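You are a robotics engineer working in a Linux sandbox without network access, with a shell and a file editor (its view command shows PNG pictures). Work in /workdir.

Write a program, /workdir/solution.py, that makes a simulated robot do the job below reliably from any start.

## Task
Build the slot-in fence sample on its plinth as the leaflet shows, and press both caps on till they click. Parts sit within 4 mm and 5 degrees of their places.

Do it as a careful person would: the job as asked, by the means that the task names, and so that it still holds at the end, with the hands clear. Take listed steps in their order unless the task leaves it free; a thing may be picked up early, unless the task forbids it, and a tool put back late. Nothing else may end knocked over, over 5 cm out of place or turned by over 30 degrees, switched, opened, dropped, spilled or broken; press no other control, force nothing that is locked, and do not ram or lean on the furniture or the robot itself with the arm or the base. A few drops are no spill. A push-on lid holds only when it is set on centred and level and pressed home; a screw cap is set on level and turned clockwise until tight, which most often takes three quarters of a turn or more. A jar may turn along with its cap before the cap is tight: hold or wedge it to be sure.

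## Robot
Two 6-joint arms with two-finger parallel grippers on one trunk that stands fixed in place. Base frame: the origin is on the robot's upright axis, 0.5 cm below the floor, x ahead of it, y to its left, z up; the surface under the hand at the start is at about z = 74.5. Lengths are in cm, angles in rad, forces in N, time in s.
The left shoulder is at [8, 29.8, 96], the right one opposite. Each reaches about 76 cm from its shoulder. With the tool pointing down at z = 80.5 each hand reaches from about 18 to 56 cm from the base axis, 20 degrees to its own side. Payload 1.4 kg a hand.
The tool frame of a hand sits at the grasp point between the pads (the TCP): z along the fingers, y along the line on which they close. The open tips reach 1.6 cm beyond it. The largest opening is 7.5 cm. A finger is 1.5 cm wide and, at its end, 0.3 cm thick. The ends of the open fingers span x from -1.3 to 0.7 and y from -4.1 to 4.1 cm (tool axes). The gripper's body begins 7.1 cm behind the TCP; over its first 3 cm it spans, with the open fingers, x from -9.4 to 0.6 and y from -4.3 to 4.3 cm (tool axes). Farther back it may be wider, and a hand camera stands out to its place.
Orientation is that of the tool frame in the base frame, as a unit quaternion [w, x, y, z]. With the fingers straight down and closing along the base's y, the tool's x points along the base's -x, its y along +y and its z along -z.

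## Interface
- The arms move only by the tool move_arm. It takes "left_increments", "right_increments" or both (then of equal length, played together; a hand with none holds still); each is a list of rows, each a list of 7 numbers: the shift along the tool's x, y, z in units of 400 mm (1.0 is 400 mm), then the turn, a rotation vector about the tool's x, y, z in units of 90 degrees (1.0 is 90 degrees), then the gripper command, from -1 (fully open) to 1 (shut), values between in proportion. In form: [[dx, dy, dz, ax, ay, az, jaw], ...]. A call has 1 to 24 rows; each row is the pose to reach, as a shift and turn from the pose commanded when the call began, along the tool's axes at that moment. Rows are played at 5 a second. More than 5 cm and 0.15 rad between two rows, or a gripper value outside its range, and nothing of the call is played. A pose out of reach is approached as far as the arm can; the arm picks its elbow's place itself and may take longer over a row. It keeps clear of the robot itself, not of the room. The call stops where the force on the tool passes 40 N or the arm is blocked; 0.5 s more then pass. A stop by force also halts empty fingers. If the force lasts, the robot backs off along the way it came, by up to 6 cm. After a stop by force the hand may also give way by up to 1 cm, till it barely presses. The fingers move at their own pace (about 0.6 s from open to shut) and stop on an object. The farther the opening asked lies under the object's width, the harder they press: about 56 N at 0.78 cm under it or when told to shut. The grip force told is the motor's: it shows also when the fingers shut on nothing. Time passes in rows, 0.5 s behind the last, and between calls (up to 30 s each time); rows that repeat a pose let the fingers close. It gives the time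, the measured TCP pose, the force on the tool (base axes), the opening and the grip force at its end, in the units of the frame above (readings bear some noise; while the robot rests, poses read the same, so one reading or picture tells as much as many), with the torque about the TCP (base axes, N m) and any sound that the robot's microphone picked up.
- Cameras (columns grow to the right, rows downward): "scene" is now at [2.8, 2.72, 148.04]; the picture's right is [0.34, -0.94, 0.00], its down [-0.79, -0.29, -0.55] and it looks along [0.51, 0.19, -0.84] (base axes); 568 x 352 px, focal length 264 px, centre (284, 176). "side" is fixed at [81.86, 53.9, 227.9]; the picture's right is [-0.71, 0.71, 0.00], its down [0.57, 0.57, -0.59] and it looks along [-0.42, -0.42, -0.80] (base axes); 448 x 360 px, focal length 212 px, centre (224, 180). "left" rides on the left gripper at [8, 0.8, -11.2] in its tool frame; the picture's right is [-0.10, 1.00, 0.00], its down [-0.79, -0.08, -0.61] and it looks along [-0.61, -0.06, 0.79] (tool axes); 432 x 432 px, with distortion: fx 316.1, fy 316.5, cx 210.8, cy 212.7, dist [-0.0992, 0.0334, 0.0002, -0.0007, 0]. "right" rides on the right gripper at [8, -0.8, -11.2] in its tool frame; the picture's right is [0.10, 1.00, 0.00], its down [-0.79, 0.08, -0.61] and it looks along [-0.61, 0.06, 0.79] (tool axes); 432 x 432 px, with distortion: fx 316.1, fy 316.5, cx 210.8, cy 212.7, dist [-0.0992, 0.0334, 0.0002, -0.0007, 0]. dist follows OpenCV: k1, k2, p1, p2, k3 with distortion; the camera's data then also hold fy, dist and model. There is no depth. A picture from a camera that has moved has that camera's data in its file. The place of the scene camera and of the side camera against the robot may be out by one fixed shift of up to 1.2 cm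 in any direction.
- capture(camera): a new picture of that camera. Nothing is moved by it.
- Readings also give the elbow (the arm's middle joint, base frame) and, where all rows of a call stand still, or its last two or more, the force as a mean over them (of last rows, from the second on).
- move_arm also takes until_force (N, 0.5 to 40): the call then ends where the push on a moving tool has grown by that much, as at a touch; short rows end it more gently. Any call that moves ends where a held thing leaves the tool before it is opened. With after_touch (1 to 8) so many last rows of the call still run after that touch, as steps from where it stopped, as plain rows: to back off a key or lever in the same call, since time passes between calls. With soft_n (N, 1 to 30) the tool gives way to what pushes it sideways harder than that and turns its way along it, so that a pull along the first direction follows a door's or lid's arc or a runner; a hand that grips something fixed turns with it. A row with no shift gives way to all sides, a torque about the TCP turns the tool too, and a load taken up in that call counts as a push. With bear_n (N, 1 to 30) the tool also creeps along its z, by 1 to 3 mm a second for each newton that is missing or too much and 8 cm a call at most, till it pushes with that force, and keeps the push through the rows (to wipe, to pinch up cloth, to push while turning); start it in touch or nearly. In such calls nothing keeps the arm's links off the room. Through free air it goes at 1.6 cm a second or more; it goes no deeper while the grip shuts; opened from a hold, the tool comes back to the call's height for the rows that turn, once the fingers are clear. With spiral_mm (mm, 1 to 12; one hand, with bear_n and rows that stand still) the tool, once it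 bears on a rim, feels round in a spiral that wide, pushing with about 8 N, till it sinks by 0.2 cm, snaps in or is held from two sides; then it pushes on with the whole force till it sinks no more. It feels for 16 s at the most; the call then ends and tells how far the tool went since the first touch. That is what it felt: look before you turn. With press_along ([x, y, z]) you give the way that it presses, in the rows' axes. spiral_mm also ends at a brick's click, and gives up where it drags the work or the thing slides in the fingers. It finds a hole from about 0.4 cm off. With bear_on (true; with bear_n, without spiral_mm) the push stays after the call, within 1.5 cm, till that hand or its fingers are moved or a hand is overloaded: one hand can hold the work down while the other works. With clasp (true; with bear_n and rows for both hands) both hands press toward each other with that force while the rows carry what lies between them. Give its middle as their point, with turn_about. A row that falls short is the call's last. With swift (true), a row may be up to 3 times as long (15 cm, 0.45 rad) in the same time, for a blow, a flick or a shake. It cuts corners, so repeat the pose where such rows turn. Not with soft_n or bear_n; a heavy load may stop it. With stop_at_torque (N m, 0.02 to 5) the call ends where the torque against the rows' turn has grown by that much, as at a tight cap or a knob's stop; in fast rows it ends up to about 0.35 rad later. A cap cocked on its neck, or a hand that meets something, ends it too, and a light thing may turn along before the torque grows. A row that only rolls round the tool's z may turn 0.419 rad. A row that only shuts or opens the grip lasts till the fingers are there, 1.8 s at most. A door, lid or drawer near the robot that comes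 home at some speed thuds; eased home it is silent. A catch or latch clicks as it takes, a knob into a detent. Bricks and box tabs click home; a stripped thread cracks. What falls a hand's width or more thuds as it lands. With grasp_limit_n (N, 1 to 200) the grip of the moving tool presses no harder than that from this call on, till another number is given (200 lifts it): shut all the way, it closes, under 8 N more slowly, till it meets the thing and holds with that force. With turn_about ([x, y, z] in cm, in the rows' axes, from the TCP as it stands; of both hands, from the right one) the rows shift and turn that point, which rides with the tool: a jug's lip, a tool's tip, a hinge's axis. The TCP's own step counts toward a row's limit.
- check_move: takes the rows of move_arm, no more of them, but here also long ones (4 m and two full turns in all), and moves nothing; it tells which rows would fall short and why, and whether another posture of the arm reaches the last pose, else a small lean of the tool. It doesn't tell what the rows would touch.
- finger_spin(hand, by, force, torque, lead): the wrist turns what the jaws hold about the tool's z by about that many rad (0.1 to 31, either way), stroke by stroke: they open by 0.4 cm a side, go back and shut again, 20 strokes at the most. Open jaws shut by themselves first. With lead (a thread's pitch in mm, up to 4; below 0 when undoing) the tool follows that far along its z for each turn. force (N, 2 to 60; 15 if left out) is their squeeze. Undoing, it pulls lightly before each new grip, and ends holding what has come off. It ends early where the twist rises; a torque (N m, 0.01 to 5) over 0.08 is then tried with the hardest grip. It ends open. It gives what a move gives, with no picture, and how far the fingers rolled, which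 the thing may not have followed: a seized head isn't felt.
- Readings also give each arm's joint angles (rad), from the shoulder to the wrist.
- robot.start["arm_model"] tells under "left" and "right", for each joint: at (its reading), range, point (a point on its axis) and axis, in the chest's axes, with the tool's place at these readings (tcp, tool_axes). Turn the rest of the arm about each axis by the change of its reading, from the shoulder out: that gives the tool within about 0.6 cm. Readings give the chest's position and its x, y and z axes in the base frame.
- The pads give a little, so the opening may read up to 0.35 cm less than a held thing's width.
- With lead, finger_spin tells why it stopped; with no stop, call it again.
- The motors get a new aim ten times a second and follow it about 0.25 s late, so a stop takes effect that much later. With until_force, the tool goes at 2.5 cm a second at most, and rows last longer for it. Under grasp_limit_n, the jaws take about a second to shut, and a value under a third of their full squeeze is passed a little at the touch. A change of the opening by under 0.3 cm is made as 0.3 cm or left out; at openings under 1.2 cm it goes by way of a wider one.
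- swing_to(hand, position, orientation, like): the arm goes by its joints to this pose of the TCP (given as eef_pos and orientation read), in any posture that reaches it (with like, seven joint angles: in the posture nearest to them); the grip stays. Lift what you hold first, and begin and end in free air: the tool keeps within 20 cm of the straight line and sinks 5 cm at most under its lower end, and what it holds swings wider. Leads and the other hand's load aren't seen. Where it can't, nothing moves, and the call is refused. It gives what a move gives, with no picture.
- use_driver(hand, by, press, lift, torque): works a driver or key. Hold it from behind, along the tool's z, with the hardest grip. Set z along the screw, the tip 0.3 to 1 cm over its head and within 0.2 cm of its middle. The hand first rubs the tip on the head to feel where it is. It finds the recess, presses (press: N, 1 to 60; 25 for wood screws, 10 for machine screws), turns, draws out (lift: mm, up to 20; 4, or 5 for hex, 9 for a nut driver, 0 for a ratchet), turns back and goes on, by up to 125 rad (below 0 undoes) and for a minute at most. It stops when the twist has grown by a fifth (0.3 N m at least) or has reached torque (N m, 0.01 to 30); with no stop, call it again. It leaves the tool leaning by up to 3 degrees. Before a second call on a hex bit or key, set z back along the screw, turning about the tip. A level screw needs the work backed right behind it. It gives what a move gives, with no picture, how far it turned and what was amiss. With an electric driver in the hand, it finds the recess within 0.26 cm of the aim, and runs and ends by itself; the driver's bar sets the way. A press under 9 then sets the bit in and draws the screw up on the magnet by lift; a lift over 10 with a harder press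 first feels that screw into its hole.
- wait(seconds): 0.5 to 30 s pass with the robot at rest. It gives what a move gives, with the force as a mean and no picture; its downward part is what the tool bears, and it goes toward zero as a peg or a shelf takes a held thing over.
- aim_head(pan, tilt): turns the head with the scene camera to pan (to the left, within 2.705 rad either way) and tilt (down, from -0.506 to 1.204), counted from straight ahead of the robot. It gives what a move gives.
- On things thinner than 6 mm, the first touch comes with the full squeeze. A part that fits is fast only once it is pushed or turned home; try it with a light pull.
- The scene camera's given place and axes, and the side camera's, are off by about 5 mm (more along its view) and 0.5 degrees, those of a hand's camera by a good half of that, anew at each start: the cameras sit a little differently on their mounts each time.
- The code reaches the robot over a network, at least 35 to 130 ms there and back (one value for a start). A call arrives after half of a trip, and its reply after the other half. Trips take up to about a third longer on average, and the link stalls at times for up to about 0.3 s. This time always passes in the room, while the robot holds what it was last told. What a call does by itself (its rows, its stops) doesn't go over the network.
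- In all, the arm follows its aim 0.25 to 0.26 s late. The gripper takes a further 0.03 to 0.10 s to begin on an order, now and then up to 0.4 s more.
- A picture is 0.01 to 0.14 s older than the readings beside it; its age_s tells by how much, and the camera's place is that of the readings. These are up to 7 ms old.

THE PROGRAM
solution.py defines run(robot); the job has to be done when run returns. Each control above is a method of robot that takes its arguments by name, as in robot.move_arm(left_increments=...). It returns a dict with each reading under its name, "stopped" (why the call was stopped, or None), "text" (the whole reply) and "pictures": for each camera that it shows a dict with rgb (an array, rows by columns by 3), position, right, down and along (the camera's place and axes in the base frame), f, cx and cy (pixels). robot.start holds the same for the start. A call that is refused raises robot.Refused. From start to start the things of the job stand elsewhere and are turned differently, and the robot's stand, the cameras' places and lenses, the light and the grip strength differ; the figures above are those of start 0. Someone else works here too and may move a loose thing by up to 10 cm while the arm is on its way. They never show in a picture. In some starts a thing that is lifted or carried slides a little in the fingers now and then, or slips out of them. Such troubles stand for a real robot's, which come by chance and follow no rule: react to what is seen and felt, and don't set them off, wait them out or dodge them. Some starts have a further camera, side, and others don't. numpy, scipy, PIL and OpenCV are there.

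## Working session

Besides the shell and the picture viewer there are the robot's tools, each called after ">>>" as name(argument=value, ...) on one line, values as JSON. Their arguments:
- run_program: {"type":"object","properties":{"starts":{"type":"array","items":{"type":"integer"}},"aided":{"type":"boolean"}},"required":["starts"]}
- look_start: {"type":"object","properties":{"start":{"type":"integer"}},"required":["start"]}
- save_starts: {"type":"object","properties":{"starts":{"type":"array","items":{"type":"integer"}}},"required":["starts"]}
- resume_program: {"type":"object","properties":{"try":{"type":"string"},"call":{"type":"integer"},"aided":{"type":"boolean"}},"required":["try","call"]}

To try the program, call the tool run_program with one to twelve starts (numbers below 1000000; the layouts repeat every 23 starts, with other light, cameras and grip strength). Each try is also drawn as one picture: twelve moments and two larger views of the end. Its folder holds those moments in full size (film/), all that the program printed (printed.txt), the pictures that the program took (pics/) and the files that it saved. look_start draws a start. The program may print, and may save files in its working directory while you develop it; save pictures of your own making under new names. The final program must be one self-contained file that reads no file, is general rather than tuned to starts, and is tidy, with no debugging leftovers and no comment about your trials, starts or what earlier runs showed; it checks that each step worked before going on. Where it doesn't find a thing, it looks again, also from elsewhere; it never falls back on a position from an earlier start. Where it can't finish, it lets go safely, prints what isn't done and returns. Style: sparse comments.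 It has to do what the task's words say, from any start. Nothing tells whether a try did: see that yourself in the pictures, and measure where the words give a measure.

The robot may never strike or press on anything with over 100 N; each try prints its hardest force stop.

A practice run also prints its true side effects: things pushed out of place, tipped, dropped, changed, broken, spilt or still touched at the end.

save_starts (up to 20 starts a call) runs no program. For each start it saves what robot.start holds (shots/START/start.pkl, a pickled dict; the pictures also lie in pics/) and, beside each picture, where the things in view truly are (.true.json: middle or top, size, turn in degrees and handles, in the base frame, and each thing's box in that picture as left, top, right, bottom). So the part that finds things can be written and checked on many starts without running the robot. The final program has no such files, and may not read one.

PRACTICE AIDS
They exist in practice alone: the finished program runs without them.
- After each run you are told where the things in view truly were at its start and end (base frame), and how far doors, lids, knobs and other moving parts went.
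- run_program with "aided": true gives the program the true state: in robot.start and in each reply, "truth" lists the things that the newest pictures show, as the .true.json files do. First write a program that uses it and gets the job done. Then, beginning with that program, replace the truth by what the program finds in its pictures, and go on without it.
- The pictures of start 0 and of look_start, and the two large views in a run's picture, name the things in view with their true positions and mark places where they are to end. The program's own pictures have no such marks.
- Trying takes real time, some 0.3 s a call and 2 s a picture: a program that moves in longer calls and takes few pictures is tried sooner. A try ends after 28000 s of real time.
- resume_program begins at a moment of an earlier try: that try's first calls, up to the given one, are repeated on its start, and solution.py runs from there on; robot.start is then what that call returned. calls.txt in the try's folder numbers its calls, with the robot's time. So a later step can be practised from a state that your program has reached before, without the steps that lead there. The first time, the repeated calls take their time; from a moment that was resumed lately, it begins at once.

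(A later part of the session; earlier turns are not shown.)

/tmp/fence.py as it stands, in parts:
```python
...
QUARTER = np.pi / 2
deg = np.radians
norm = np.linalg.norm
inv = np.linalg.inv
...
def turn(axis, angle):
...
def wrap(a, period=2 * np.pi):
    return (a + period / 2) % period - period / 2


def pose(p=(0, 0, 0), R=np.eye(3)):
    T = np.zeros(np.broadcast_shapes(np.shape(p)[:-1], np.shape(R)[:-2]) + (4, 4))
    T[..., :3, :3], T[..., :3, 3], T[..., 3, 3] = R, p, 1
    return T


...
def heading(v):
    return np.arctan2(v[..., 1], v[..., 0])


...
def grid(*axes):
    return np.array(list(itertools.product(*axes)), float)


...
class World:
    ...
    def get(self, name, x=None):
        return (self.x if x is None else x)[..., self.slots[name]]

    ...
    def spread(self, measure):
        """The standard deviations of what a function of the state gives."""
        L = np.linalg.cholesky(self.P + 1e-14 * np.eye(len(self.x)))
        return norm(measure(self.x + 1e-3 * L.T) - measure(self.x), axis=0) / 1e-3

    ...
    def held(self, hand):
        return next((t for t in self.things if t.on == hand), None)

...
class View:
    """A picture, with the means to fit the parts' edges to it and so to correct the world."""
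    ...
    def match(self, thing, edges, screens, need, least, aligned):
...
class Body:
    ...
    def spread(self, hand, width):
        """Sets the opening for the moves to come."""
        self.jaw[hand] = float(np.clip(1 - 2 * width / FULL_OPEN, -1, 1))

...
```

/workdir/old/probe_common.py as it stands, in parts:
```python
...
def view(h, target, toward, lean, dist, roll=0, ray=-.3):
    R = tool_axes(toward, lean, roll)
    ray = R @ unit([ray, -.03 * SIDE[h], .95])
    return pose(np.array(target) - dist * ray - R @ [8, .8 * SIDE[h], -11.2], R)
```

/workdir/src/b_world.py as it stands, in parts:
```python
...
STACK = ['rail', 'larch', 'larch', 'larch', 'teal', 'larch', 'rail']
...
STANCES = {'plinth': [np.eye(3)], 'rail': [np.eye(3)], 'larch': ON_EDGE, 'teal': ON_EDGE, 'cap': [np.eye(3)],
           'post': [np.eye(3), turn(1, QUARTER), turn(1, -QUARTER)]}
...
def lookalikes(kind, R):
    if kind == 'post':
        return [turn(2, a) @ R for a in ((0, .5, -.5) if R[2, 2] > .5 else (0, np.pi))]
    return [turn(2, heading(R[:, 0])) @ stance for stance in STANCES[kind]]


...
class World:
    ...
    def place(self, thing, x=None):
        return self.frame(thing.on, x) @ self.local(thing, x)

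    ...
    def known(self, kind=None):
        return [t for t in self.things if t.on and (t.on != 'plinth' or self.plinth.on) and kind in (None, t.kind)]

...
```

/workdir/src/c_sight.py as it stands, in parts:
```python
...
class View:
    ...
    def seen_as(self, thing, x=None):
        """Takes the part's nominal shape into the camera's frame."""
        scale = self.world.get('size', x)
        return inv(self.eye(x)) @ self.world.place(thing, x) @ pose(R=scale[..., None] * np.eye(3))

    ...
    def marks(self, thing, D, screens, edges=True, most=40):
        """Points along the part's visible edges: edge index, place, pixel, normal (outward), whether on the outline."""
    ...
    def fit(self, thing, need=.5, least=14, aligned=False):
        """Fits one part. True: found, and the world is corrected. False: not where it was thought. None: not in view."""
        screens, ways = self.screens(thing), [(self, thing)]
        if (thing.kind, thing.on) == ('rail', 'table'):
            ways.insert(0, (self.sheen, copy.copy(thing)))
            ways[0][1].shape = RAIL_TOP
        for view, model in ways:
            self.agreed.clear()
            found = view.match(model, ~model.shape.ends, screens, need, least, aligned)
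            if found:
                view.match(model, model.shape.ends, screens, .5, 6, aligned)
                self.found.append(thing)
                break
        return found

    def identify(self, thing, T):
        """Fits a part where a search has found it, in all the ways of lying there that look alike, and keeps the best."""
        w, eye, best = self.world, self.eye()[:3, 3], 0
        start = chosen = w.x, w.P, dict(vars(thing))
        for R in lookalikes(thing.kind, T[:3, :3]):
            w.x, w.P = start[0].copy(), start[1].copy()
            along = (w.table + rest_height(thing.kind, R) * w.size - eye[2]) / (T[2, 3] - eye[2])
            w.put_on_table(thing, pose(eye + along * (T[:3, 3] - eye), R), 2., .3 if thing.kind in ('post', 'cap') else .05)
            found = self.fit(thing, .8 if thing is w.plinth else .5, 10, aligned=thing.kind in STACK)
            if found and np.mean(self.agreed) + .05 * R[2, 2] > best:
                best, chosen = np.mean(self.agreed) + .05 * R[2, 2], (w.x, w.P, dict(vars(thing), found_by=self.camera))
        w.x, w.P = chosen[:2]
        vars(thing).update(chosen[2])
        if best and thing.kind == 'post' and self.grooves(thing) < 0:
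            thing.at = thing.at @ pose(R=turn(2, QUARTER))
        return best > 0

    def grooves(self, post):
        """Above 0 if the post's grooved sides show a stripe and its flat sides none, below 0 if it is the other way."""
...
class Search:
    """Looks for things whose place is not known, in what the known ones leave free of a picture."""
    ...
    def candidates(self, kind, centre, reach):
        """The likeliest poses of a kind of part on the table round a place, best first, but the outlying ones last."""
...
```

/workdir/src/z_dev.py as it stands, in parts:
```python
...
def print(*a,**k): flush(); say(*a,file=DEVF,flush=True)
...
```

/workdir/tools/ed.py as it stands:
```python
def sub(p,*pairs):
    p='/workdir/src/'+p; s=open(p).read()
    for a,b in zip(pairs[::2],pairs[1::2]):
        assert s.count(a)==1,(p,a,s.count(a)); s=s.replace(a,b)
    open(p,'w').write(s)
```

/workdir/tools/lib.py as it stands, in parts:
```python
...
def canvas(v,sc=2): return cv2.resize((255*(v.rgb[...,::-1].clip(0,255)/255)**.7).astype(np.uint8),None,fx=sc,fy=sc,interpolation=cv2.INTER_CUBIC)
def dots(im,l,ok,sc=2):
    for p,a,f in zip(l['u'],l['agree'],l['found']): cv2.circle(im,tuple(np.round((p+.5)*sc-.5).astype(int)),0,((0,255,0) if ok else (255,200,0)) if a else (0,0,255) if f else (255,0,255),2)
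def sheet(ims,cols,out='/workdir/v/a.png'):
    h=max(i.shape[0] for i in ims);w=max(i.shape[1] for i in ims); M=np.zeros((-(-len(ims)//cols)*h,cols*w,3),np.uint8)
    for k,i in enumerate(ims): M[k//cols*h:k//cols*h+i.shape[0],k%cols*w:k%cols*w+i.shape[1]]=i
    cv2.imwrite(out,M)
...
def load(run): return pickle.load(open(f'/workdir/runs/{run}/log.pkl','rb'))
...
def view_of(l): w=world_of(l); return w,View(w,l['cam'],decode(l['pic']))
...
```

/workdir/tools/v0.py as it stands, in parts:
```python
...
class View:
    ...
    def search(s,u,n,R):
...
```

```bash
cd /workdir && cat tools/lib.py tools/show.py; ls tools runs | head -120; df -h . | tail -1
```

```text
import glob,pickle,os,sys,time
_src=''.join(open(f).read() for f in sorted(glob.glob('/workdir/src/[a-g]_*.py')))
open('/tmp/fence.py','w').write(_src); sys.path.insert(0,'/tmp')
from fence import *
np.set_printoptions(precision=3,suppress=True,linewidth=220)
KIND={'fence plinth':'plinth','grooved post':'post','fence rail':'rail','larch slat':'larch','teal slat':'teal','pyramid cap':'cap'}
def meas(r,h):
    w,x,y,z=r[h+'_orientation']; return pose(r[h+'_eef_pos'],Rotation.from_quat([x,y,z,w]).as_matrix())
def take(w,r):
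    for h in SIDE: w.moved(h,np.delete(np.array(r[h+'_joint angles']),2)); w.opening[h]=r[h+'_opening']
def decode(p): return {**p,'rgb':cv2.imdecode(p['rgb'],1)} if p['rgb'].ndim<3 else p
def canvas(v,sc=2): return cv2.resize((255*(v.rgb[...,::-1].clip(0,255)/255)**.7).astype(np.uint8),None,fx=sc,fy=sc,interpolation=cv2.INTER_CUBIC)
def dots(im,l,ok,sc=2):
    for p,a,f in zip(l['u'],l['agree'],l['found']): cv2.circle(im,tuple(np.round((p+.5)*sc-.5).astype(int)),0,((0,255,0) if ok else (255,200,0)) if a else (0,0,255) if f else (255,0,255),2)
def sheet(ims,cols,out='/workdir/v/a.png'):
    h=max(i.shape[0] for i in ims);w=max(i.shape[1] for i in ims); M=np.zeros((-(-len(ims)//cols)*h,cols*w,3),np.uint8)
    for k,i in enumerate(ims): M[k//cols*h:k//cols*h+i.shape[0],k%cols*w:k%cols*w+i.shape[1]]=i
    cv2.imwrite(out,M)
import zlib
def load(run): return pickle.load(open(f'/workdir/runs/{run}/log.pkl','rb'))
def world_of(l):
    d=pickle.loads(zlib.decompress(l['world'])); w=World(74.)
    for k,v in d.items():
        if k!='things': setattr(w,k,v)
    w.P=w.L.astype(float)@w.L.T.astype(float)
    for t,e in zip(w.things,d['things']): t.__dict__.update(e)
    return w
def view_of(l): w=world_of(l); return w,View(w,l['cam'],decode(l['pic']))
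def overlay(v,sc=2):
    im=canvas(v,sc); w=v.world
    for t in w.known():
        e,p,u,n,o=v.marks(t,v.seen_as(t),[])
        for a in u: cv2.circle(im,tuple(np.round((a+.5)*sc-.5).astype(int)),0,{'rail':(0,0,255),'post':(0,255,255)}.get(t.kind,(0,255,0)),2)
    return im
def job_of(l):
    job=Builder.__new__(Builder); job.world=world_of(l); job.rng=np.random.default_rng(0); job.ruled_out=[]; return job,job.world
from lib import *
# show.py run cols scale rows(0=all) looks...
L=pickle.load(open(f'/workdir/runs/{sys.argv[1]}/log.pkl','rb'))['looks']; sc=float(sys.argv[3]); ims=[]
for k in sys.argv[5:]:
    l=L[int(k)]; im=cv2.imdecode(l['pic']['rgb'],1)[...,::-1]; im=cv2.resize((255*(im/255)**.7).astype(np.uint8),None,fx=sc,fy=sc,interpolation=cv2.INTER_CUBIC)
    if not os.environ.get('RAW'):
        for ok,a in l['fits']: dots(im,a,ok,sc)
    cv2.putText(im,k+l['cam'][0],(3,16),0,.6,(0,255,255),2); ims.append(im[:int(int(sys.argv[4])*sc) or None])
sheet(ims,int(sys.argv[2]))
runs:
004_start0
005_start0
006_start0
007_start0
007_start6
008_start0
009_start0
010_start0
011_start0
012_start0
013_start0
014_start0
015_start0
016_start0
017_start0
018_start0
019_start0
020_start0
021_start0
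022_start23
022_start24
022_start25
022_start26
023_start27
023_start28
023_start29
023_start30
023_start31
023_start32
023_start33
023_start34
023_start35
023_start36
023_start37
023_start38
024_start16
024_start17
024_start18
024_start19
024_start20
024_start21
024_start22
025_start0
025_start1
025_start2
025_start3
025_start4
025_start5
026_start10
026_start11
026_start12
026_start13
026_start14
026_start15
026_start3
026_start5
026_start6
026_start7
026_start8
026_start9

tools:
build.sh
c1.py
c2.py
c3.py
c4.py
cal1.pkl
crop.py
d1.py
d2.py
d3.py
d4.py
d5.py
d6.py
det.pkl
dimfit.py
dims.py
ed.py
k0.pkl
k1.py
k2.py
k3.py
kin0.py
lib.py
mont.py
moves.py
plan.py
q1.py
q2.py
q3.py
q4.py
q5.py
q6.py
q7.py
q8.py
r0.py
r1.py
r2.py
r3.py
r4.py
rails.pkl
reach.py
seg.sh
show.py
snap.py
stats.py
t1.py
t_kin.py
v0.py
/dev/vda        252G  3.2G   78G   4% /
```

```bash
cd /workdir/tools && export OMP_NUM_THREADS=1 && python show.py 026_start10 1 1.3 0 29 && cp ../v/a.png ../v/b.png && python show.py 026_start11 1 1.3 0 26 && python -c "
import cv2,numpy as np
cv2.imwrite('../v/a.png',np.hstack([cv2.imread('../v/b.png'),cv2.imread('../v/a.png')]))"; grep -h '^inspect post' ../runs/02[56]_*/dev.txt | sed -E 's/ +/ /g'
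```

```text
inspect post off mm [ 3.26 -2.69 0.58] deg [-0.04 0.03 -9.35] 1.763809624016285
inspect post off mm [-0.58 -0.66 -0.06] deg [ 0.01 -0.02 1.08] 2.527954607307911
inspect post off mm [ 2.17 -4.11 0.23] deg [ 0.01 0.02 -19.53] -1.6540595915913583
inspect post off mm [-0.94 0.93 -0.25] deg [0.01 0.01 6.57] 1.8892523673176767
inspect post off mm [ 0.28 -4.65 0.29] deg [ 0.03 -0.01 74.9 ] -2.420633793175221
inspect post off mm [ 0.93 -10.74 -0.16] deg [0. 0.01 4.98] 0.5538147315382957
inspect post off mm [ -0.07 -26.16 -31.1 ] deg [-127.12 127.12 0.36] -0.32295630872249603
inspect post off mm [-18.59 -0.04 -0.02] deg [ -0. -172.31 0.01] -0.251423217356205
inspect post off mm [ -9. -29.81 -0.22] deg [-0.02 -0.03 -3.06] 1.7067207720875741
inspect post off mm [11.9 -7.78 -0.6 ] deg [0.02 0. 6.43] 1.8687531378865243
inspect post off mm [ -5.86 -0.02 -16.35] deg [-0. -6.39 -0. ] -0.32359728962183
inspect post off mm [-31.06 0.01 31.12] deg [ 0. 173.85 -0. ] -0.27053675800561905
inspect post off mm [11.61 6.67 0.48] deg [-0.01 0.06 -3.59] -1.862893286049366
inspect post off mm [-0.42 8.27 0.15] deg [ 0.02 0.03 -84.18] 0.2230257591605187
inspect post off mm [-1.37 1.01 0.56] deg [ 0. -0.01 -103.47] -2.10342642813921
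inspect post off mm [0.18 0.54 0.09] deg [-0. 0. 8.27] 1.820431175529957
inspect post off mm [-2.33 -3.12 -0.37] deg [0.02 0.01 4.78] 1.1760767897963524
inspect post off mm [ 7.41 -0.07 0.29] deg [ 0.01 0.04 -31. ] -0.23499570041894913
inspect post off mm [ 0.59 -1.48 0.35] deg [ 0.01 0.01 -1.85] -1.8838686373829843
inspect post off mm [-6.35 -5.43 -0.03] deg [ 0.01 -0.03 -100.34] 0.0
inspect post off mm [ 2.28 -1.83 0.3 ] deg [-0.02 0.02 -9.26] 1.4181128790974618
inspect post off mm [ 1.99 -0.48 -0.24] deg [ -0.01 0. -76.26] -1.8840467360615731
inspect post off mm [ 6.01 0.2 -0.08] deg [ -0. 0.03 -16.55] 1.7742008593678475
inspect post off mm [-0.59 -3.63 -0.11] deg [ 0.02 -0.01 -1.61] -1.6408878615498543
inspect post off mm [-0.67 0.44 0.33] deg [ 0.01 0.02 -103.36] 1.9777314379811288
inspect post off mm [-2.15 -0.59 -0.23] deg [ 0.01 -0.02 -2.18] 1.868691387474537
inspect post off mm [-3.67 0.29 0.21] deg [ -0.01 0.02 -17.37] -1.7163221266865731
inspect post off mm [ 1.64 -1.84 -0.55] deg [ 0. -0.03 10.45] -1.7178656485676767
inspect post off mm [ 2.08 -0.79 0.28] deg [-0. 0.02 0.91] 2.6616676142811775
inspect post off mm [ 0.79 2.58 -0.15] deg [0.01 0.01 7.77] 1.6711923506855966
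inspect post off mm [2.06 2.17 0.31] deg [ -0.01 0.03 -12.89] 2.1931135371327404
inspect post off mm [-1.91 -0.47 -0.26] deg [-0.01 -0.03 -1.02] -1.874621334373951
inspect post off mm [ 2.09 -1.51 -0.18] deg [ -0.01 0.04 -14.65] -2.643570213615895
inspect post off mm [ 0.68 -1.61 0.35] deg [-0.01 -0.01 4.5 ] 1.652640762627125
inspect post off mm [-3.07 -3.43 0.35] deg [ -0. 0.05 -103.47] 1.9095270064473153
inspect post off mm [2.11 1.25 0.25] deg [-0.01 -0.02 5.48] 1.4520594653487207
inspect post off mm [-0.99 -1.05 -0. ] deg [ 0. 0.02 -105.55] -2.1411916926503185
inspect post off mm [-0.03 2.09 0.09] deg [ 0.02 -0. -173.13] 1.7414833930134774
inspect post off mm [-3.57 -0.39 0.45] deg [ 0.01 0.02 -109.14] -1.7990922358632089
inspect post off mm [ 1.56 0.47 -0.06] deg [-0. 0.03 -4.49] -2.2752785685658456
```

View /workdir/v/a.png

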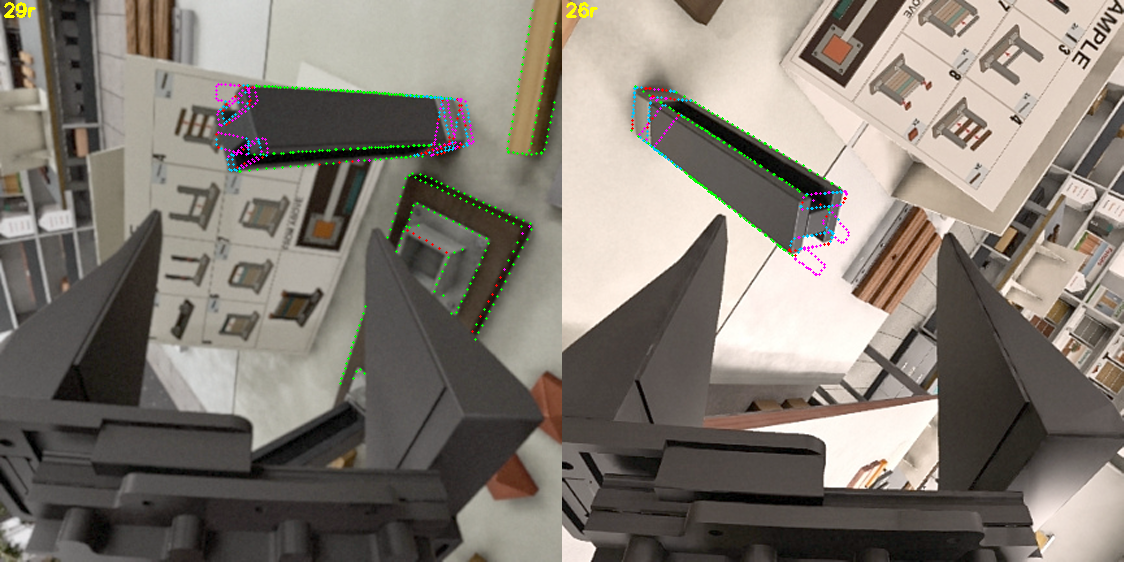

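```bash
cd /workdir/tools && export OMP_NUM_THREADS=1 && cat > p0.py <<'E'
from lib import *
import re
out=[]
for run in sorted(os.listdir('../runs')):
    if run<'025': continue
    L=load(run)['looks']; last=None
    for line in open(f'../runs/{run}/dev.txt'):
        m=re.match(r'  look (\d+) @',line)
        if m: last=int(m[1])
        if line.startswith('inspect post'): out.append((run,last,L[last]))
pickle.dump(out,open('posts.pkl','wb')); print(len(out))
print([t for t in out[0][2]['truth'] if 'post' in t['name']])
E
python p0.py
```

```text
40
[{'name': 'grooved post', 'centre': [53.1, 55.9, 85.7], 'size': [3.9, 3.9, 22.4], 'yaw': -74.0, 'tilt': 0, 'foot_top_z': [74.5, 96.9]}, {'name': 'grooved post', 'centre': [61.6, -1.1, 85.7], 'size': [3.9, 3.9, 22.4], 'yaw': -93.0, 'tilt': 0, 'foot_top_z': [74.5, 96.9]}]
```

```bash
cd /workdir/tools && export OMP_NUM_THREADS=1 && cp -r ../src ../old/src_026 && python - <<'E'
from ed import sub
sub('b_world.py',"""    if kind == 'post':
        return [turn(2, a) @ R for a in ((0, .5, -.5) if R[2, 2] > .5 else (0, np.pi))]
    return [turn(2, heading(R[:, 0])) @ stance for stance in STANCES[kind]]""",
"""    if kind != 'post':
        return turn(2, heading(R[:, 0])) @ STANCES[kind]
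    if R[2, 2] > .5:
        return R @ turn(2, np.arange(8) * np.pi / 8)
    return [turn(2, a) @ R @ turn(2, b) for a, b in grid((0, np.pi), (0, QUARTER))]""")
sub('c_sight.py',"""2., .3 if thing.kind in ('post', 'cap') else .05)
            found = self.fit(thing, .8 if thing is w.plinth else .5, 10, aligned=thing.kind in STACK)
            if found and np.mean(self.agreed) + .05 * R[2, 2] > best:
                best, chosen = np.mean(self.agreed) + .05 * R[2, 2], (w.x, w.P, dict(vars(thing), found_by=self.camera))
""","""2., .3 if thing.kind == 'cap' else .1 if thing.kind == 'post' else .05)
            if self.fit(thing, .8 if thing is w.plinth else .5, 10, aligned=thing.kind in STACK):
                score = np.mean(self.agreed) + .05 * R[2, 2] + (.08 * self.grooves(thing) if thing.kind == 'post' else 0)
                self.tried = getattr(self, 'tried', []) + [(np.mean(self.agreed), score, w.place(thing))]  # DEV
                if score > best:
                    best, chosen = score, (w.x, w.P, dict(vars(thing), found_by=self.camera))
""","""        if best and thing.kind == 'post' and self.grooves(thing) < 0:
            thing.at = thing.at @ pose(R=turn(2, QUARTER))
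""","")
E
cat > p1.py <<'E'
from lib import *
from multiprocessing import Pool
def one(a):
    run,k,l=a; w,v=view_of(l)
    for t in w.known('plinth')+[t for t in w.known('post') if t.on=='plinth']: v.fit(t,least=30)
    c=[t for t in w.known('post') if t.on=='table']; p=min(c,key=lambda t:norm(v.seen_as(t)[:3,3]-[0,-5,28])); T=w.place(p); p.on=None
    t0=time.time(); f=any(v.identify(p,g) for g in Search(v).candidates('post',T[:3,3],5)); dt=time.time()-t0
    if not f: return f'{run} {k} none'
    P=w.place(p); tr=min([t for t in l['truth'] if 'post' in t['name']],key=lambda t:norm(P[:3,3]-t['centre']))
    err=lambda P: np.degrees(wrap(heading(P[:3,0])-deg(tr['yaw']),np.pi))
    good=[s for a,s,Q in v.tried if abs(err(Q))<10]; bad=[s for a,s,Q in v.tried if abs(err(Q))>=10]
    return '%s %d err %.0f d %.1f g %.1f good %s bad %.2f t%d %.1fs'%(run[2:],k,err(P),norm(P[:3,3]-tr['centre']),v.grooves(p),np.round(good,2),max(bad,default=0),tr['tilt'],dt)
with Pool(2) as P: print('\n'.join(P.map(one,pickle.load(open('posts.pkl','rb')))))
E
python p1.py
```

```text
5_start0 28 err -1 d 0.8 g 1.7 good [1.13 1.13] bad 0.74 t0 2.3s
5_start0 35 err -1 d 1.1 g 2.5 good [1.21 0.98] bad 0.87 t0 2.1s
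5_start1 16 err 0 d 0.7 g 1.7 good [0.95 1.12 1.16] bad 0.86 t0 2.0s
5_start1 23 err 1 d 0.3 g 1.8 good [1.15 1.17 1.04] bad 0.92 t0 2.0s
5_start2 16 err -0 d 1.2 g 2.7 good [1.19 1.19] bad 0.78 t0 2.0s
5_start2 23 err -0 d 0.9 g 1.8 good [0.74 1.07] bad 0.73 t0 2.0s
5_start3 32 err 89 d 8.5 g -0.3 good [] bad 0.44 t79 2.1s
5_start3 34 err -22 d 8.0 g 0.3 good [] bad 0.70 t79 1.3s
5_start3 36 err -0 d 2.6 g 1.7 good [1.12 1.11] bad 0.85 t0 2.5s
5_start3 40 err -2 d 2.5 g 1.8 good [1.1  0.97] bad 0.80 t0 1.8s
5_start3 44 err -17 d 9.8 g 0.3 good [] bad 0.53 t79 1.8s
5_start3 46 err -16 d 5.7 g 0.3 good [] bad 0.55 t79 2.0s
5_start3 48 err -2 d 2.9 g 1.9 good [1.1 1.1] bad 0.68 t0 3.9s
5_start3 52 err 6 d 2.7 g 1.7 good [0.67 0.85] bad 0.65 t0 3.6s
5_start4 16 err 1 d 2.0 g 2.1 good [1.15 1.15] bad 0.81 t0 2.9s
5_start4 23 err 1 d 1.4 g 1.9 good [1.2  1.2  1.16] bad 0.85 t0 2.0s
6_start10 20 err -0 d 1.6 g 1.9 good [1.11 1.06] bad 0.74 t0 1.5s
6_start10 29 err -20 d 1.5 g -0.3 good [0.55] bad 0.75 t0 2.2s
6_start11 17 err 1 d 1.9 g 1.9 good [1.1  1.16] bad 0.76 t0 1.8s
6_start11 26 err 2 d 1.2 g 2.7 good [0.91 0.92 1.25] bad 0.80 t0 2.0s
6_start12 17 err 0 d 0.6 g 1.3 good [1.01 0.99] bad 0.74 t0 2.1s
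6_start12 26 err -3 d 0.6 g 1.8 good [1.09 1.08] bad 0.74 t0 2.3s
6_start13 18 err -1 d 2.1 g 1.7 good [1.13 1.13] bad 0.78 t0 1.8s
6_start13 27 err -2 d 1.9 g 1.7 good [1.07 1.13 0.86] bad 0.73 t0 2.7s
6_start14 17 err 1 d 0.9 g 2.1 good [1.15 1.15] bad 0.76 t0 1.8s
6_start14 26 err 0 d 0.5 g 1.7 good [1.07 1.1 ] bad 0.78 t0 2.0s
6_start15 36 err 1 d 0.2 g 1.7 good [0.65 1.06] bad 0.80 t0 2.0s
6_start15 45 err 0 d 1.0 g 1.8 good [1.2 1.2] bad 0.86 t0 2.3s
6_start3 17 err 1 d 0.7 g 2.7 good [1.18 1.01 0.92] bad 0.80 t0 2.8s
6_start3 26 err 0 d 1.0 g 1.7 good [1.13 1.13] bad 0.83 t0 2.6s
6_start5 17 err 0 d 0.7 g 2.1 good [1.15 0.91] bad 0.66 t0 3.7s
6_start5 26 err -1 d 0.6 g 1.9 good [1.18 1.18] bad 0.83 t0 1.6s
6_start6 23 err -0 d 1.3 g 2.6 good [1.22 0.95] bad 0.69 t0 1.9s
6_start6 32 err -1 d 0.9 g 1.7 good [1.14 1.15] bad 0.72 t0 4.1s
6_start7 17 err -0 d 0.6 g 1.8 good [1.11] bad 0.69 t0 3.0s
6_start7 26 err -1 d 1.0 g 1.4 good [1.14 1.14] bad 0.79 t0 2.7s
6_start8 17 err -0 d 0.1 g 2.1 good [1.19 1.18] bad 0.75 t0 2.1s
6_start8 26 err 1 d 0.4 g 1.9 good [0.98 1.18 1.15] bad 0.79 t0 2.8s
6_start9 17 err 2 d 1.1 g 1.7 good [1.07 1.09 1.07] bad 0.67 t0 2.4s
6_start9 26 err 1 d 1.1 g 2.1 good [1.19 0.92] bad 0.70 t0 2.6s
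```

```bash
cd /workdir/tools && export OMP_NUM_THREADS=1 && cat > p2.py <<'E'
from lib import *
import fence
run,k,l=[a for a in pickle.load(open('posts.pkl','rb')) if a[0]==sys.argv[1] and a[1]==int(sys.argv[2])][0]
w,v=view_of(l)
for t in w.known('plinth')+[t for t in w.known('post') if t.on=='plinth']: print(v.fit(t,least=30))
c=[t for t in w.known('post') if t.on=='table']; p=min(c,key=lambda t:norm(v.seen_as(t)[:3,3]-[0,-5,28])); T=w.place(p); p.on=None
print([t for t in l['truth'] if 'post' in t['name']],T[:3,3])
ims=[]; _m=View.match
def m(s,thing,edges,*a):
    ok=_m(s,thing,edges,*a); P=w.place(thing); print(ok,'ends' if (edges&thing.shape.ends).any() else 'long',P[:3,3],'%.0f'%np.degrees(heading(P[:3,0])),'%.2f s%.1f'%(s.last['support'],s.last['sigma']))
    if (edges&thing.shape.ends).any(): im=canvas(s,1.5); dots(im,s.last,ok,1.5); ims.append(im[50:250,200:600])
    return ok
View.match=m
any(v.identify(p,g) for g in Search(v).candidates('post',T[:3,3],5)); sheet(ims,3)
E
python p2.py 026_start10 29
```

```text
True
None
[{'name': 'grooved post', 'centre': [50.5, 32.8, 88.3], 'size': [4.2, 4.2, 24.1], 'yaw': -79.0, 'tilt': 0, 'foot_top_z': [76.3, 100.4]}, {'name': 'grooved post', 'centre': [62.4, -0.2, 85.5], 'size': [4.2, 4.2, 24.1], 'yaw': -39.0, 'tilt': 0, 'foot_top_z': [73.4, 97.5]}] [63.148  0.544 84.94 ]
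True long [62.184  0.229 84.939] -134 0.87 s26.6
False ends [62.184  0.229 84.939] -134 0.39 s1.7
True long [62.203  0.265 84.938] -134 0.87 s26.9
True ends [62.751  0.538 84.923] -133 0.56 s1.7
True long [63.138  0.41  84.94 ] -85 0.92 s27.3
False ends [63.138  0.41  84.94 ] -85 0.42 s5.9
True long [63.514  0.351 84.951] -59 0.96 s27.1
True ends [63.686  0.429 84.969] -59 0.64 s1.9
True long [62.184  0.23  84.939] -44 0.87 s26.6
False ends [62.184  0.23  84.939] -44 0.28 s1.7
True long [64.225  1.014 84.939] -5 0.90 s26.9
False ends [64.225  1.014 84.939] -5 0.44 s1.6
True long [63.136  0.409 84.94 ] 4 0.90 s27.3
False ends [63.136  0.409 84.94 ] 4 0.37 s2.8
True long [63.632  0.326 84.944] 29 0.94 s27.1
True ends [63.735  0.368 84.973] 29 0.51 s2.0
```

View /workdir/v/a.png

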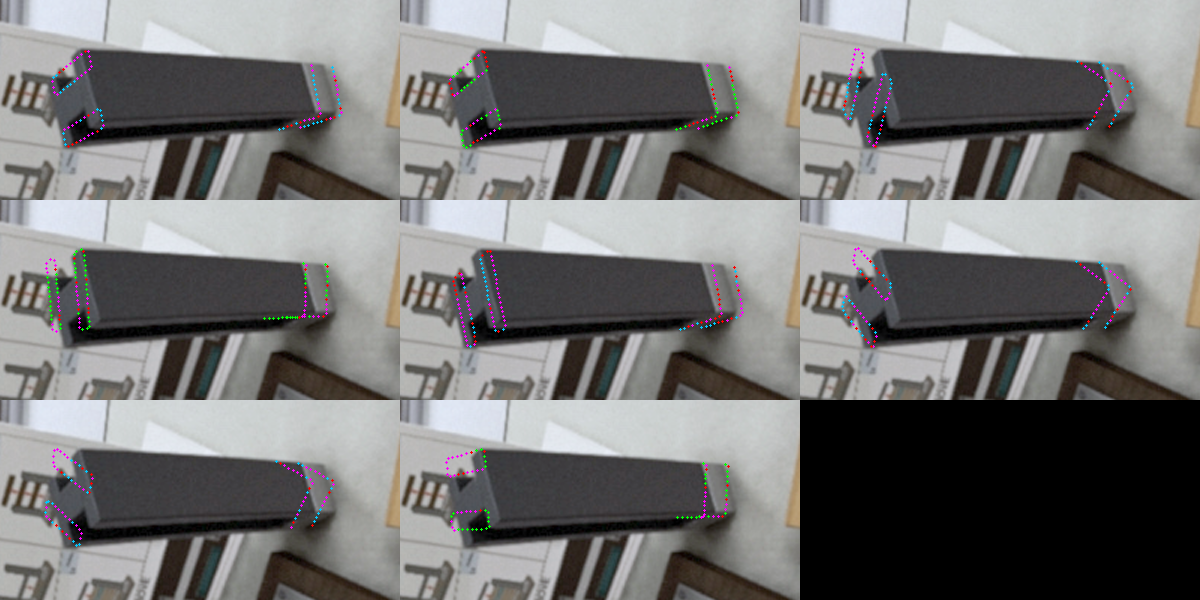

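```bash
cd /workdir/tools && export OMP_NUM_THREADS=1 && python - <<'E'
from ed import sub
sub('c_sight.py',"""            found = view.match(model, ~model.shape.ends, screens, need, least, aligned)
            if found:
                view.match(model, model.shape.ends, screens, .5, 6, aligned)
""","""            ends = model.shape.ends & ((thing.kind, thing.on) != ('post', 'table'))
            found = view.match(model, ~ends, screens, need, least, aligned)
            if found:
                view.match(model, ends, screens, .5, 6, aligned)
""")
E
python p1.py | cut -c1-90
```

```text
5_start0 28 err -1 d 0.8 g 1.7 good [1.13 1.13 1.13] bad 0.74 t0 3.0s
5_start0 35 err -1 d 1.1 g 2.5 good [1.21 1.21] bad 0.69 t0 2.4s
5_start1 16 err 0 d 0.7 g 1.7 good [1.16 1.16] bad 0.86 t0 2.1s
5_start1 23 err -0 d 0.3 g 1.9 good [1.15 1.15 1.15] bad 0.81 t0 2.1s
5_start2 16 err -1 d 1.2 g 2.7 good [1.19 1.19] bad 0.65 t0 2.2s
5_start2 23 err -0 d 1.0 g 1.8 good [1.07 1.07] bad 0.75 t0 2.1s
5_start3 32 err -15 d 6.1 g 0.3 good [] bad 0.55 t79 2.3s
5_start3 34 err -23 d 8.5 g 0.2 good [] bad 0.69 t79 1.1s
5_start3 36 err 0 d 2.6 g 1.7 good [0.94 1.11 1.1 ] bad 0.78 t0 2.4s
5_start3 40 err -1 d 2.3 g 1.8 good [1.04 1.12 1.12] bad 0.74 t0 1.8s
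5_start3 44 err -16 d 7.7 g 0.3 good [] bad 0.57 t79 1.4s
5_start3 46 err -16 d 5.6 g 0.2 good [] bad 0.53 t79 1.5s
5_start3 48 err -2 d 2.8 g 1.9 good [1.1  1.09] bad 0.63 t0 3.6s
5_start3 52 err -2 d 2.7 g 2.0 good [1.08 1.08] bad 0.66 t0 3.4s
5_start4 16 err 1 d 2.0 g 2.1 good [1.15 1.15 1.16] bad 0.67 t0 2.8s
5_start4 23 err 1 d 1.4 g 1.8 good [1.2 1.2 1.2] bad 0.85 t0 2.1s
6_start10 20 err 1 d 1.5 g 1.2 good [1.07 1.06 1.08] bad 0.76 t0 1.5s
6_start10 29 err -0 d 1.2 g 1.2 good [0.97 0.99 0.97] bad 0.73 t0 2.3s
6_start11 17 err 1 d 1.9 g 1.9 good [1.16 1.16] bad 0.76 t0 2.0s
6_start11 26 err 2 d 1.2 g 2.7 good [1.25 1.25 1.25] bad 0.69 t0 1.9s
6_start12 17 err 0 d 0.6 g 1.1 good [0.96 0.94] bad 0.68 t0 2.3s
6_start12 26 err -0 d 0.4 g 1.8 good [1.14 1.14] bad 0.71 t0 2.4s
6_start13 18 err -1 d 2.1 g 1.7 good [1.11 1.12 1.12] bad 0.76 t0 1.9s
6_start13 27 err -2 d 1.9 g 1.7 good [1.14 1.14 1.14] bad 0.75 t0 2.7s
6_start14 17 err 0 d 0.8 g 2.1 good [1.15 1.15 1.15] bad 0.71 t0 2.0s
6_start14 26 err 0 d 0.5 g 1.7 good [1.09 1.09] bad 0.78 t0 2.1s
6_start15 36 err 1 d 0.1 g 1.8 good [1.05 1.05 1.04] bad 0.70 t0 2.0s
6_start15 45 err 0 d 1.0 g 1.8 good [1.18 1.19 1.19] bad 0.83 t0 2.8s
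6_start3 17 err 0 d 0.7 g 2.7 good [1.18 1.17] bad 0.77 t0 2.4s
6_start3 26 err 1 d 1.0 g 1.7 good [1.13 1.13 1.13] bad 0.78 t0 2.5s
6_start5 17 err -0 d 0.8 g 2.1 good [1.15 1.15 1.15] bad 0.62 t0 3.1s
6_start5 26 err -1 d 0.6 g 1.9 good [1.18 1.17 0.96] bad 0.83 t0 1.6s
6_start6 23 err -0 d 1.3 g 2.6 good [1.22 1.22 1.22] bad 0.68 t0 2.0s
6_start6 32 err -1 d 0.9 g 1.7 good [1.15 1.15 1.16] bad 0.72 t0 3.2s
6_start7 17 err -0 d 0.6 g 1.8 good [1.11 1.12 1.11] bad 0.65 t0 2.9s
6_start7 26 err -1 d 1.0 g 1.4 good [1.14 1.14 1.14] bad 0.79 t0 3.0s
6_start8 17 err 0 d 0.1 g 2.1 good [1.17 1.17 1.16] bad 0.71 t0 2.1s
6_start8 26 err 1 d 0.4 g 1.8 good [1.18 1.18 1.18] bad 0.79 t0 2.8s
6_start9 17 err 1 d 1.2 g 1.8 good [1.07 1.06] bad 0.67 t0 2.5s
6_start9 26 err 1 d 1.1 g 2.1 good [1.19 1.18 0.76] bad 0.71 t0 2.8s
```

```bash
cd /workdir/tools && grep -E 'TROUBLE|CHECKPOINT|GONE|seek post|!' ../runs/025_start3/dev.txt | grep -v '  look' | cut -c1-130 | head -30; for r in ../runs/026*; do echo $r; grep -E 'TROUBLE' $r/dev.txt | sort | uniq -c | cut -c1-120; done
```

```text
  seek post [68.56 -7.75 84.29] 0.66 table [-0.  0.  1.]
  seek post [69.36 43.7  84.29] 0.43 table [-0. -0.  1.]
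TROUBLE the plinth is not made out by the left camera
GONE plinth [80.44 16.98 73.1 ]
GONE post [69.3  43.83 84.06]
GONE larch [60.21 48.18 74.51]
  seek post [62.86 56.43 75.  ] 0.38 table [ 1.  0. -0.]
CHECKPOINT p0 76 clock 182.2 real 153
GONE cap [45.33  7.42 74.22]
TROUBLE no way to take it
TROUBLE no way to take it
TROUBLE the grip missed the post
TROUBLE the post is not where it was
TROUBLE no way to take it
GONE post [62.23 52.91 75.02]
  seek post [62.65 55.73 75.02] 0.38 table [-0. -1.  0.]
TROUBLE no way to take it
TROUBLE the post is not where it was
TROUBLE the post is not where it was
../runs/026_start10
      8 TROUBLE the post is not in its place
../runs/026_start11
      7 TROUBLE the rail did not go in
      1 TROUBLE the rail is not where it was
../runs/026_start12
      1 TROUBLE the larch is not made out over its place
../runs/026_start13
      1 TROUBLE the rail stuck in the grooves
../runs/026_start14
      2 TROUBLE the cap lies badly in the hand
      6 TROUBLE the right arm finds no free way
../runs/026_start15
      1 TROUBLE the larch is not made out over its place
      1 TROUBLE the plinth is not made out by the right camera
../runs/026_start3
      1 TROUBLE the larch is not made out over its place
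      1 TROUBLE the plinth is not found
      1 TROUBLE the post is not in its place
      1 TROUBLE the rail did not go in
../runs/026_start5
../runs/026_start6
../runs/026_start7
      1 TROUBLE the larch is not where it was
      1 TROUBLE the right arm fell short
../runs/026_start8
../runs/026_start9
      1 TROUBLE the rail is not made out over its place
```

```bash
cd /workdir/tools && for r in 12 15 3 9; do echo start $r; grep -B7 'TROUBLE.*not made out over' ../runs/026_start$r/dev.txt | sed -E 's/ +/ /g' | cut -c1-170; done
```

```text
start 12
 took larch left off [-0.01 -0.04 0.22] opening 2.74 2.731682989858081
low [1. 1. 0.] grip left [-0.34 0.94 -0. 2.3 -0.61 0. ]
 look 62 @ 204 l 
 look 63 @ 206 r | plinth n85 s2.7 1.00 z1 | post n72 s1.6 0.94 z1 + n16 s0.7 1.00 z2
 obs False 0.49 off mm [-0.29 0.11 -0.07] deg [-0.01 0.02 -0.03]
 look 64 @ 208 r | post n93 s2.3 1.00 z2 + n15 s1.7 1.00 z0 | post n48 s1.0 0.97 z0 +! n13 s0.4 0.46 z0
 obs False 0.49 off mm [-0.14 -0.32 -0.13] deg [-0. -0.03 0.07]
TROUBLE the larch is not made out over its place
start 15
 took larch left off [ 0.12 -0.03 0.03] opening 2.7 2.7192623057754237
low [1. 1. 0.] grip left [-0.17 0.98 -0. 3.92 -0.69 -0. ]
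 look 70 @ 204 l 
 look 71 @ 206 r | plinth n83 s3.3 0.98 z4 | post n71 s1.8 0.93 z3 + n18 s1.0 0.71 z3
 obs False 0.49 off mm [0.35 0.57 0.44] deg [-0.01 -0.15 0.34]
 look 72 @ 208 r | plinth n123 s1.9 0.99 z5 | post n96 s0.7 0.90 z1 + n34 s0.6 0.53 z0 | post n45 s0.8 0.71 z0
 obs False 0.49 off mm [-0.04 0.04 0.09] deg [-0.02 -0.03 0.1 ]
TROUBLE the larch is not made out over its place
start 3
 took larch left off [-0.03 0.03 0.05] opening 3.1 3.057207332178704
low [1. 1. 0.] grip left [ 0.17 -0.98 0. -2.36 0.59 -0. ]
 look 85 @ 295 l 
 look 86 @ 297 r | larch n26 s5.6 0.86 z1 + n49 s3.3 1.00 z1
 obs False 0.24 off mm [-4.21 -1.81 -0.67] deg [-0.01 -0.5 0.1 ]
 look 87 @ 299 r | plinth n123 s2.6 1.00 z1 | post n110 s1.2 0.93 z1 + n70 s0.5 0.98 z1 | post n57 s0.7 1.00 z4 + n35 s0.3 0.88 z0
 obs False 0.24 off mm [-0.59 0.24 -0.05] deg [-0.02 -0.16 -0.32]
TROUBLE the larch is not made out over its place
start 9
 took rail left off [ 0.1 -0.04 0.05] opening 1.78 1.7408299158831588
low [1. 1. 0.] grip left [-0.34 0.94 -0. 2.36 -0.55 0. ]
 look 40 @ 121 l 
 look 41 @ 123 r 
 obs False 0.50 off mm [0. 0. 0.] deg [-0. 0. -0.]
 look 42 @ 125 r | post n43 s3.2 0.83 z1 + n21 s2.8 1.00 z4 | post n30 s1.4 0.95 z0 + n10 s0.7 1.00 z1
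 obs False 0.50 off mm [ 0.14 -0.01 0.25] deg [ 0. -0.02 0.03]
TROUBLE the rail is not made out over its place
```

```bash
cd /workdir/tools && export OMP_NUM_THREADS=1 && cat > shows.py <<'E'
from lib import *
# shows.py cols scale run:look,look ...
sc=float(sys.argv[2]); ims=[]
for a in sys.argv[3:]:
    run,ks=a.split(':'); L=load(run)['looks']
    for k in ks.split(','):
        l=L[int(k)]; im=cv2.imdecode(l['pic']['rgb'],1)[...,::-1]; im=cv2.resize((255*(im/255)**.7).astype(np.uint8),None,fx=sc,fy=sc,interpolation=cv2.INTER_CUBIC)
        if not os.environ.get('RAW'):
            for ok,f in l['fits']: dots(im,f,ok,sc)
        cv2.putText(im,run[9:]+':'+k+l['cam'][0],(3,16),0,.6,(0,255,255),2); ims.append(im)
sheet(ims,int(sys.argv[1]))
E
python shows.py 4 .7 026_start12:63,64 026_start15:71,72 026_start3:86,87 026_start9:41,42
```

```text
(no output)
```

View /workdir/v/a.png

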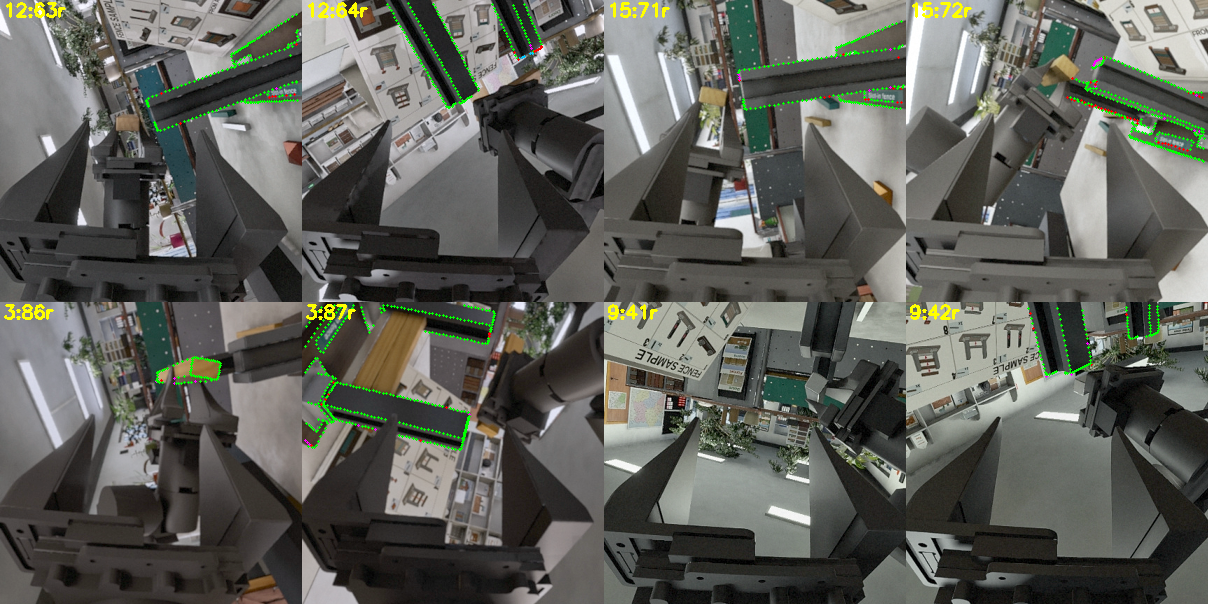

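```bash
cd /workdir/tools && export OMP_NUM_THREADS=1 && python - <<'E'
from ed import sub
sub('c_sight.py',"""            ends = model.shape.ends & ((thing.kind, thing.on) != ('post', 'table'))
            found = view.match(model, ~ends, screens, need, least, aligned)
""","""            ends = model.shape.ends & ((thing.kind, thing.on) != ('post', 'table'))
            ends &= len(view.marks(model, view.seen_as(model), screens, ~ends)[0]) >= least
            found = view.match(model, ~ends, screens, need, least, aligned)
""")
E
cat > w0.py <<'E'
from lib import *
import re
out=[]
for run in sorted(os.listdir('../runs')):
    if not run.startswith(sys.argv[1]): continue
    L=load(run)['looks']; cur=None
    for line in open(f'../runs/{run}/dev.txt'):
        m=re.match(r'  look (\d+) @',line)
        if line.startswith('low '): cur=[]
        elif m and cur is not None: cur.append(int(m[1]))
        elif cur and (line.startswith('  start') or line.startswith('TROUBLE')): out.append((run,cur,[L[k] for k in cur])); cur=None
pickle.dump(out,open('watch.pkl','wb')); print(len(out))
E
python w0.py 026
cat > w1.py <<'E'
from lib import *
from multiprocessing import Pool
def glance(w,v):
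    for t in w.known('plinth')+[t for t in w.known('post') if t.on=='plinth']: v.fit(t,least=30)
def rel(w,t,x=None): return (inv(w.place(w.plinth,x))@w.place(t,x))[...,:3,3]
def one(a):
    run,ks,ls=a; w,v=view_of(ls[0]); t=w.held(ls[0]['cam']); p0=rel(w,t); glance(w,v); f=v.fit(t); p1=rel(w,t); s1=w.spread(lambda x:rel(w,t,x)); n=[a.kind[:2] for a in v.found]
    w,v=view_of(ls[-1]); t=w.held(ls[0]['cam']); glance(w,v); v.fit(t); p2=rel(w,t); s2=w.spread(lambda x:rel(w,t,x))
    return run,ks[0],t.kind,f,n,10*(p0-p2),10*(p1-p2),10*s1,10*s2
with Pool(2) as P: R=P.map(one,pickle.load(open('watch.pkl','rb')))
np.set_printoptions(precision=1)
for kinds in (['post'],['rail'],['larch','teal'],['cap']):
    r=[a for a in R if a[2] in kinds]; g=[a for a in r if a[3] and len(a[4])>1 and a[8].max()<1.2]
    print(kinds,len(r),'found',sum(a[3] is True for a in r),'false',sum(a[3] is False for a in r),'with ref',len(g))
    if g: print('  rms before',np.sqrt(np.mean([a[5]**2 for a in g],0)),'after',np.sqrt(np.mean([a[6]**2 for a in g],0)),'sig',np.median([a[7] for a in g],0),'final sig',np.median([a[8] for a in r],0),np.percentile([a[8] for a in r],90,axis=0))
    for a in g:
        if abs(a[6]).max()>4: print('   ',*a)
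E
python w1.py
```

```text
126
['post'] 24 found 23 false 1 with ref 0
['rail'] 30 found 30 false 0 with ref 11
  rms before [3.9 1.1 1.3] after [3.9 1.8 1.6] sig [4.8 1.8 1.3] final sig [0.6 0.6 0.8] [2.5 1.3 1. ]
    026_start8 40 rail True ['pl', 'po', 'ra'] [11.4 -0.  -0.3] [11.3 -1.   0.8] [4.8 1.9 1.4] [0.6 0.6 0.8]
['larch', 'teal'] 53 found 53 false 0 with ref 31
  rms before [3.2 1.6 1.5] after [3.2 1.1 1.5] sig [4.8 1.3 1.5] final sig [0.6 0.6 0.6] [1.7 1.5 0.8]
    026_start12 77 larch True ['po', 'la'] [-4.3 -4.1  1.8] [-4.4 -2.6  2.4] [4.7 1.5 1.1] [0.7 0.5 0.6]
    026_start13 101 larch True ['po', 'la'] [ 8.4 -1.2 -0.3] [ 8.5 -0.7 -0.9] [4.8 1.2 1.5] [0.6 0.5 0.5]
    026_start14 51 larch True ['po', 'la'] [-4.5 -3.3  0.8] [-5.7 -0.4  0.4] [4.8 1.6 1.6] [1.  0.9 0.6]
    026_start3 63 larch True ['po', 'la'] [-3.3 -1.3  2.2] [-4.1 -0.9  1.4] [4.8 1.5 1.6] [0.5 0.5 0.6]
    026_start3 100 teal True ['po', 'te'] [-2.8 -1.7  1.7] [-4.2 -0.8  0.9] [4.8 1.5 1.5] [0.5 0.5 0.5]
    026_start8 84 teal True ['po', 'te'] [ 3.6 -2.1  4.2] [ 6.  -1.2  3. ] [2.9 1.  1.6] [0.7 0.7 0.6]
['cap'] 19 found 19 false 0 with ref 17
  rms before [1.1 2.1 1.6] after [0.9 1.1 0.9] sig [0.6 1.  0.5] final sig [0.7 0.7 0.5] [1.  0.8 0.6]
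```

```bash
cd /workdir/tools && cat > big.py <<'E'
import re,sys,glob,numpy as np
for f in sorted(glob.glob('/workdir/runs/%s*/dev.txt'%sys.argv[1])):
    step=0
    for line in open(f):
        if line.startswith('CHECKPOINT'): step=line.split()[1]
        m=re.search(r'off mm \[(.*?)\] deg \[(.*?)\]',line)
        if m and line.startswith('  obs'):
            a,b=(np.array(x.split(),float) for x in m.groups())
            if abs(a).max()>6 or abs(b).max()>4: print(f.split('/')[3],step,line.split()[1:3],a,b)
E
python big.py 02[56]; grep -B4 'slipped' ../runs/025_start0/dev.txt | cut -c1-110 | grep -v '  look'
```

```text
025_start0 p8 ['off', 'mm'] [ 6.19  0.19 -1.09] [-0.05 -0.67 -0.15]
025_start1 p8 ['off', 'mm'] [11.22 -1.   -1.62] [ 0.02  2.43 -0.06]
025_start4 p2 ['off', 'mm'] [-5.59  8.23  0.28] [ 0.31  0.1  -0.09]
026_start10 p1 ['True', '0.17'] [  4.63  16.28 -59.6 ] [-9.06 -3.04  1.01]
026_start11 p1 ['True', '0.10'] [-0.35  1.33  6.32] [2.25 1.68 0.05]
026_start13 p7 ['True', '0.16'] [-8.59  1.61 -0.22] [ 0.43 -0.53 -0.56]
026_start13 p8 ['True', '0.27'] [ 7.15 -2.26  1.11] [-0.43  0.16 -0.49]
026_start15 p10 ['True', '0.16'] [-0.25  1.33 -0.78] [-4.49 -0.13 -0.09]
026_start8 p2 ['True', '0.30'] [ 6.16 -1.19  1.68] [-0.09 -0.49 -0.59]
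```

```bash
cd /workdir/tools && grep -l 'slipped\|left the tool\|leaves' ../runs/*/dev.txt ../runs/*/printed.txt | head; grep -h '   ! ' ../runs/0{19,20,21,25,26}*/dev.txt | grep -v "snap" | cut -c1-170 | head -30
```

```text
../runs/025_start0/dev.txt
../runs/016_start0/printed.txt
../runs/025_start0/printed.txt
   ! 321 stopped in row 6 (left hand): the held thing left the tool; the commanded pose is now the measured one {'stopped in row 6 (left hand)': 'the held thing left the 
   ! 334 stopped in row 4 (left hand): the held thing left the tool; the commanded pose is now the measured one {'stopped in row 4 (left hand)': 'the held thing left the 
   ! 355 None {'left hand out of reach, approached as far as the arm can': 'row 2 (row 2: the arm would meet the other arm; short by 0.4 cm and 0.0 rad)'}
   ! 385 stopped in row 4 (left hand): the held thing left the tool; the commanded pose is now the measured one {'stopped in row 4 (left hand)': 'the held thing left the 
   ! 404 stopped in row 4 (left hand): the held thing left the tool; the commanded pose is now the measured one {'stopped in row 4 (left hand)': 'the held thing left the 
   ! 437 None {'right hand out of reach, approached as far as the arm can': 'row 5 (row 5: joint 4 at its end (1 is at the shoulder); short by 0.6 cm and 0.052 rad)'}grep: ../runs/019*/dev.txt: No such file or directory
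grep: ../runs/020*/dev.txt: No such file or directory
grep: ../runs/021*/dev.txt: No such file or directory
```

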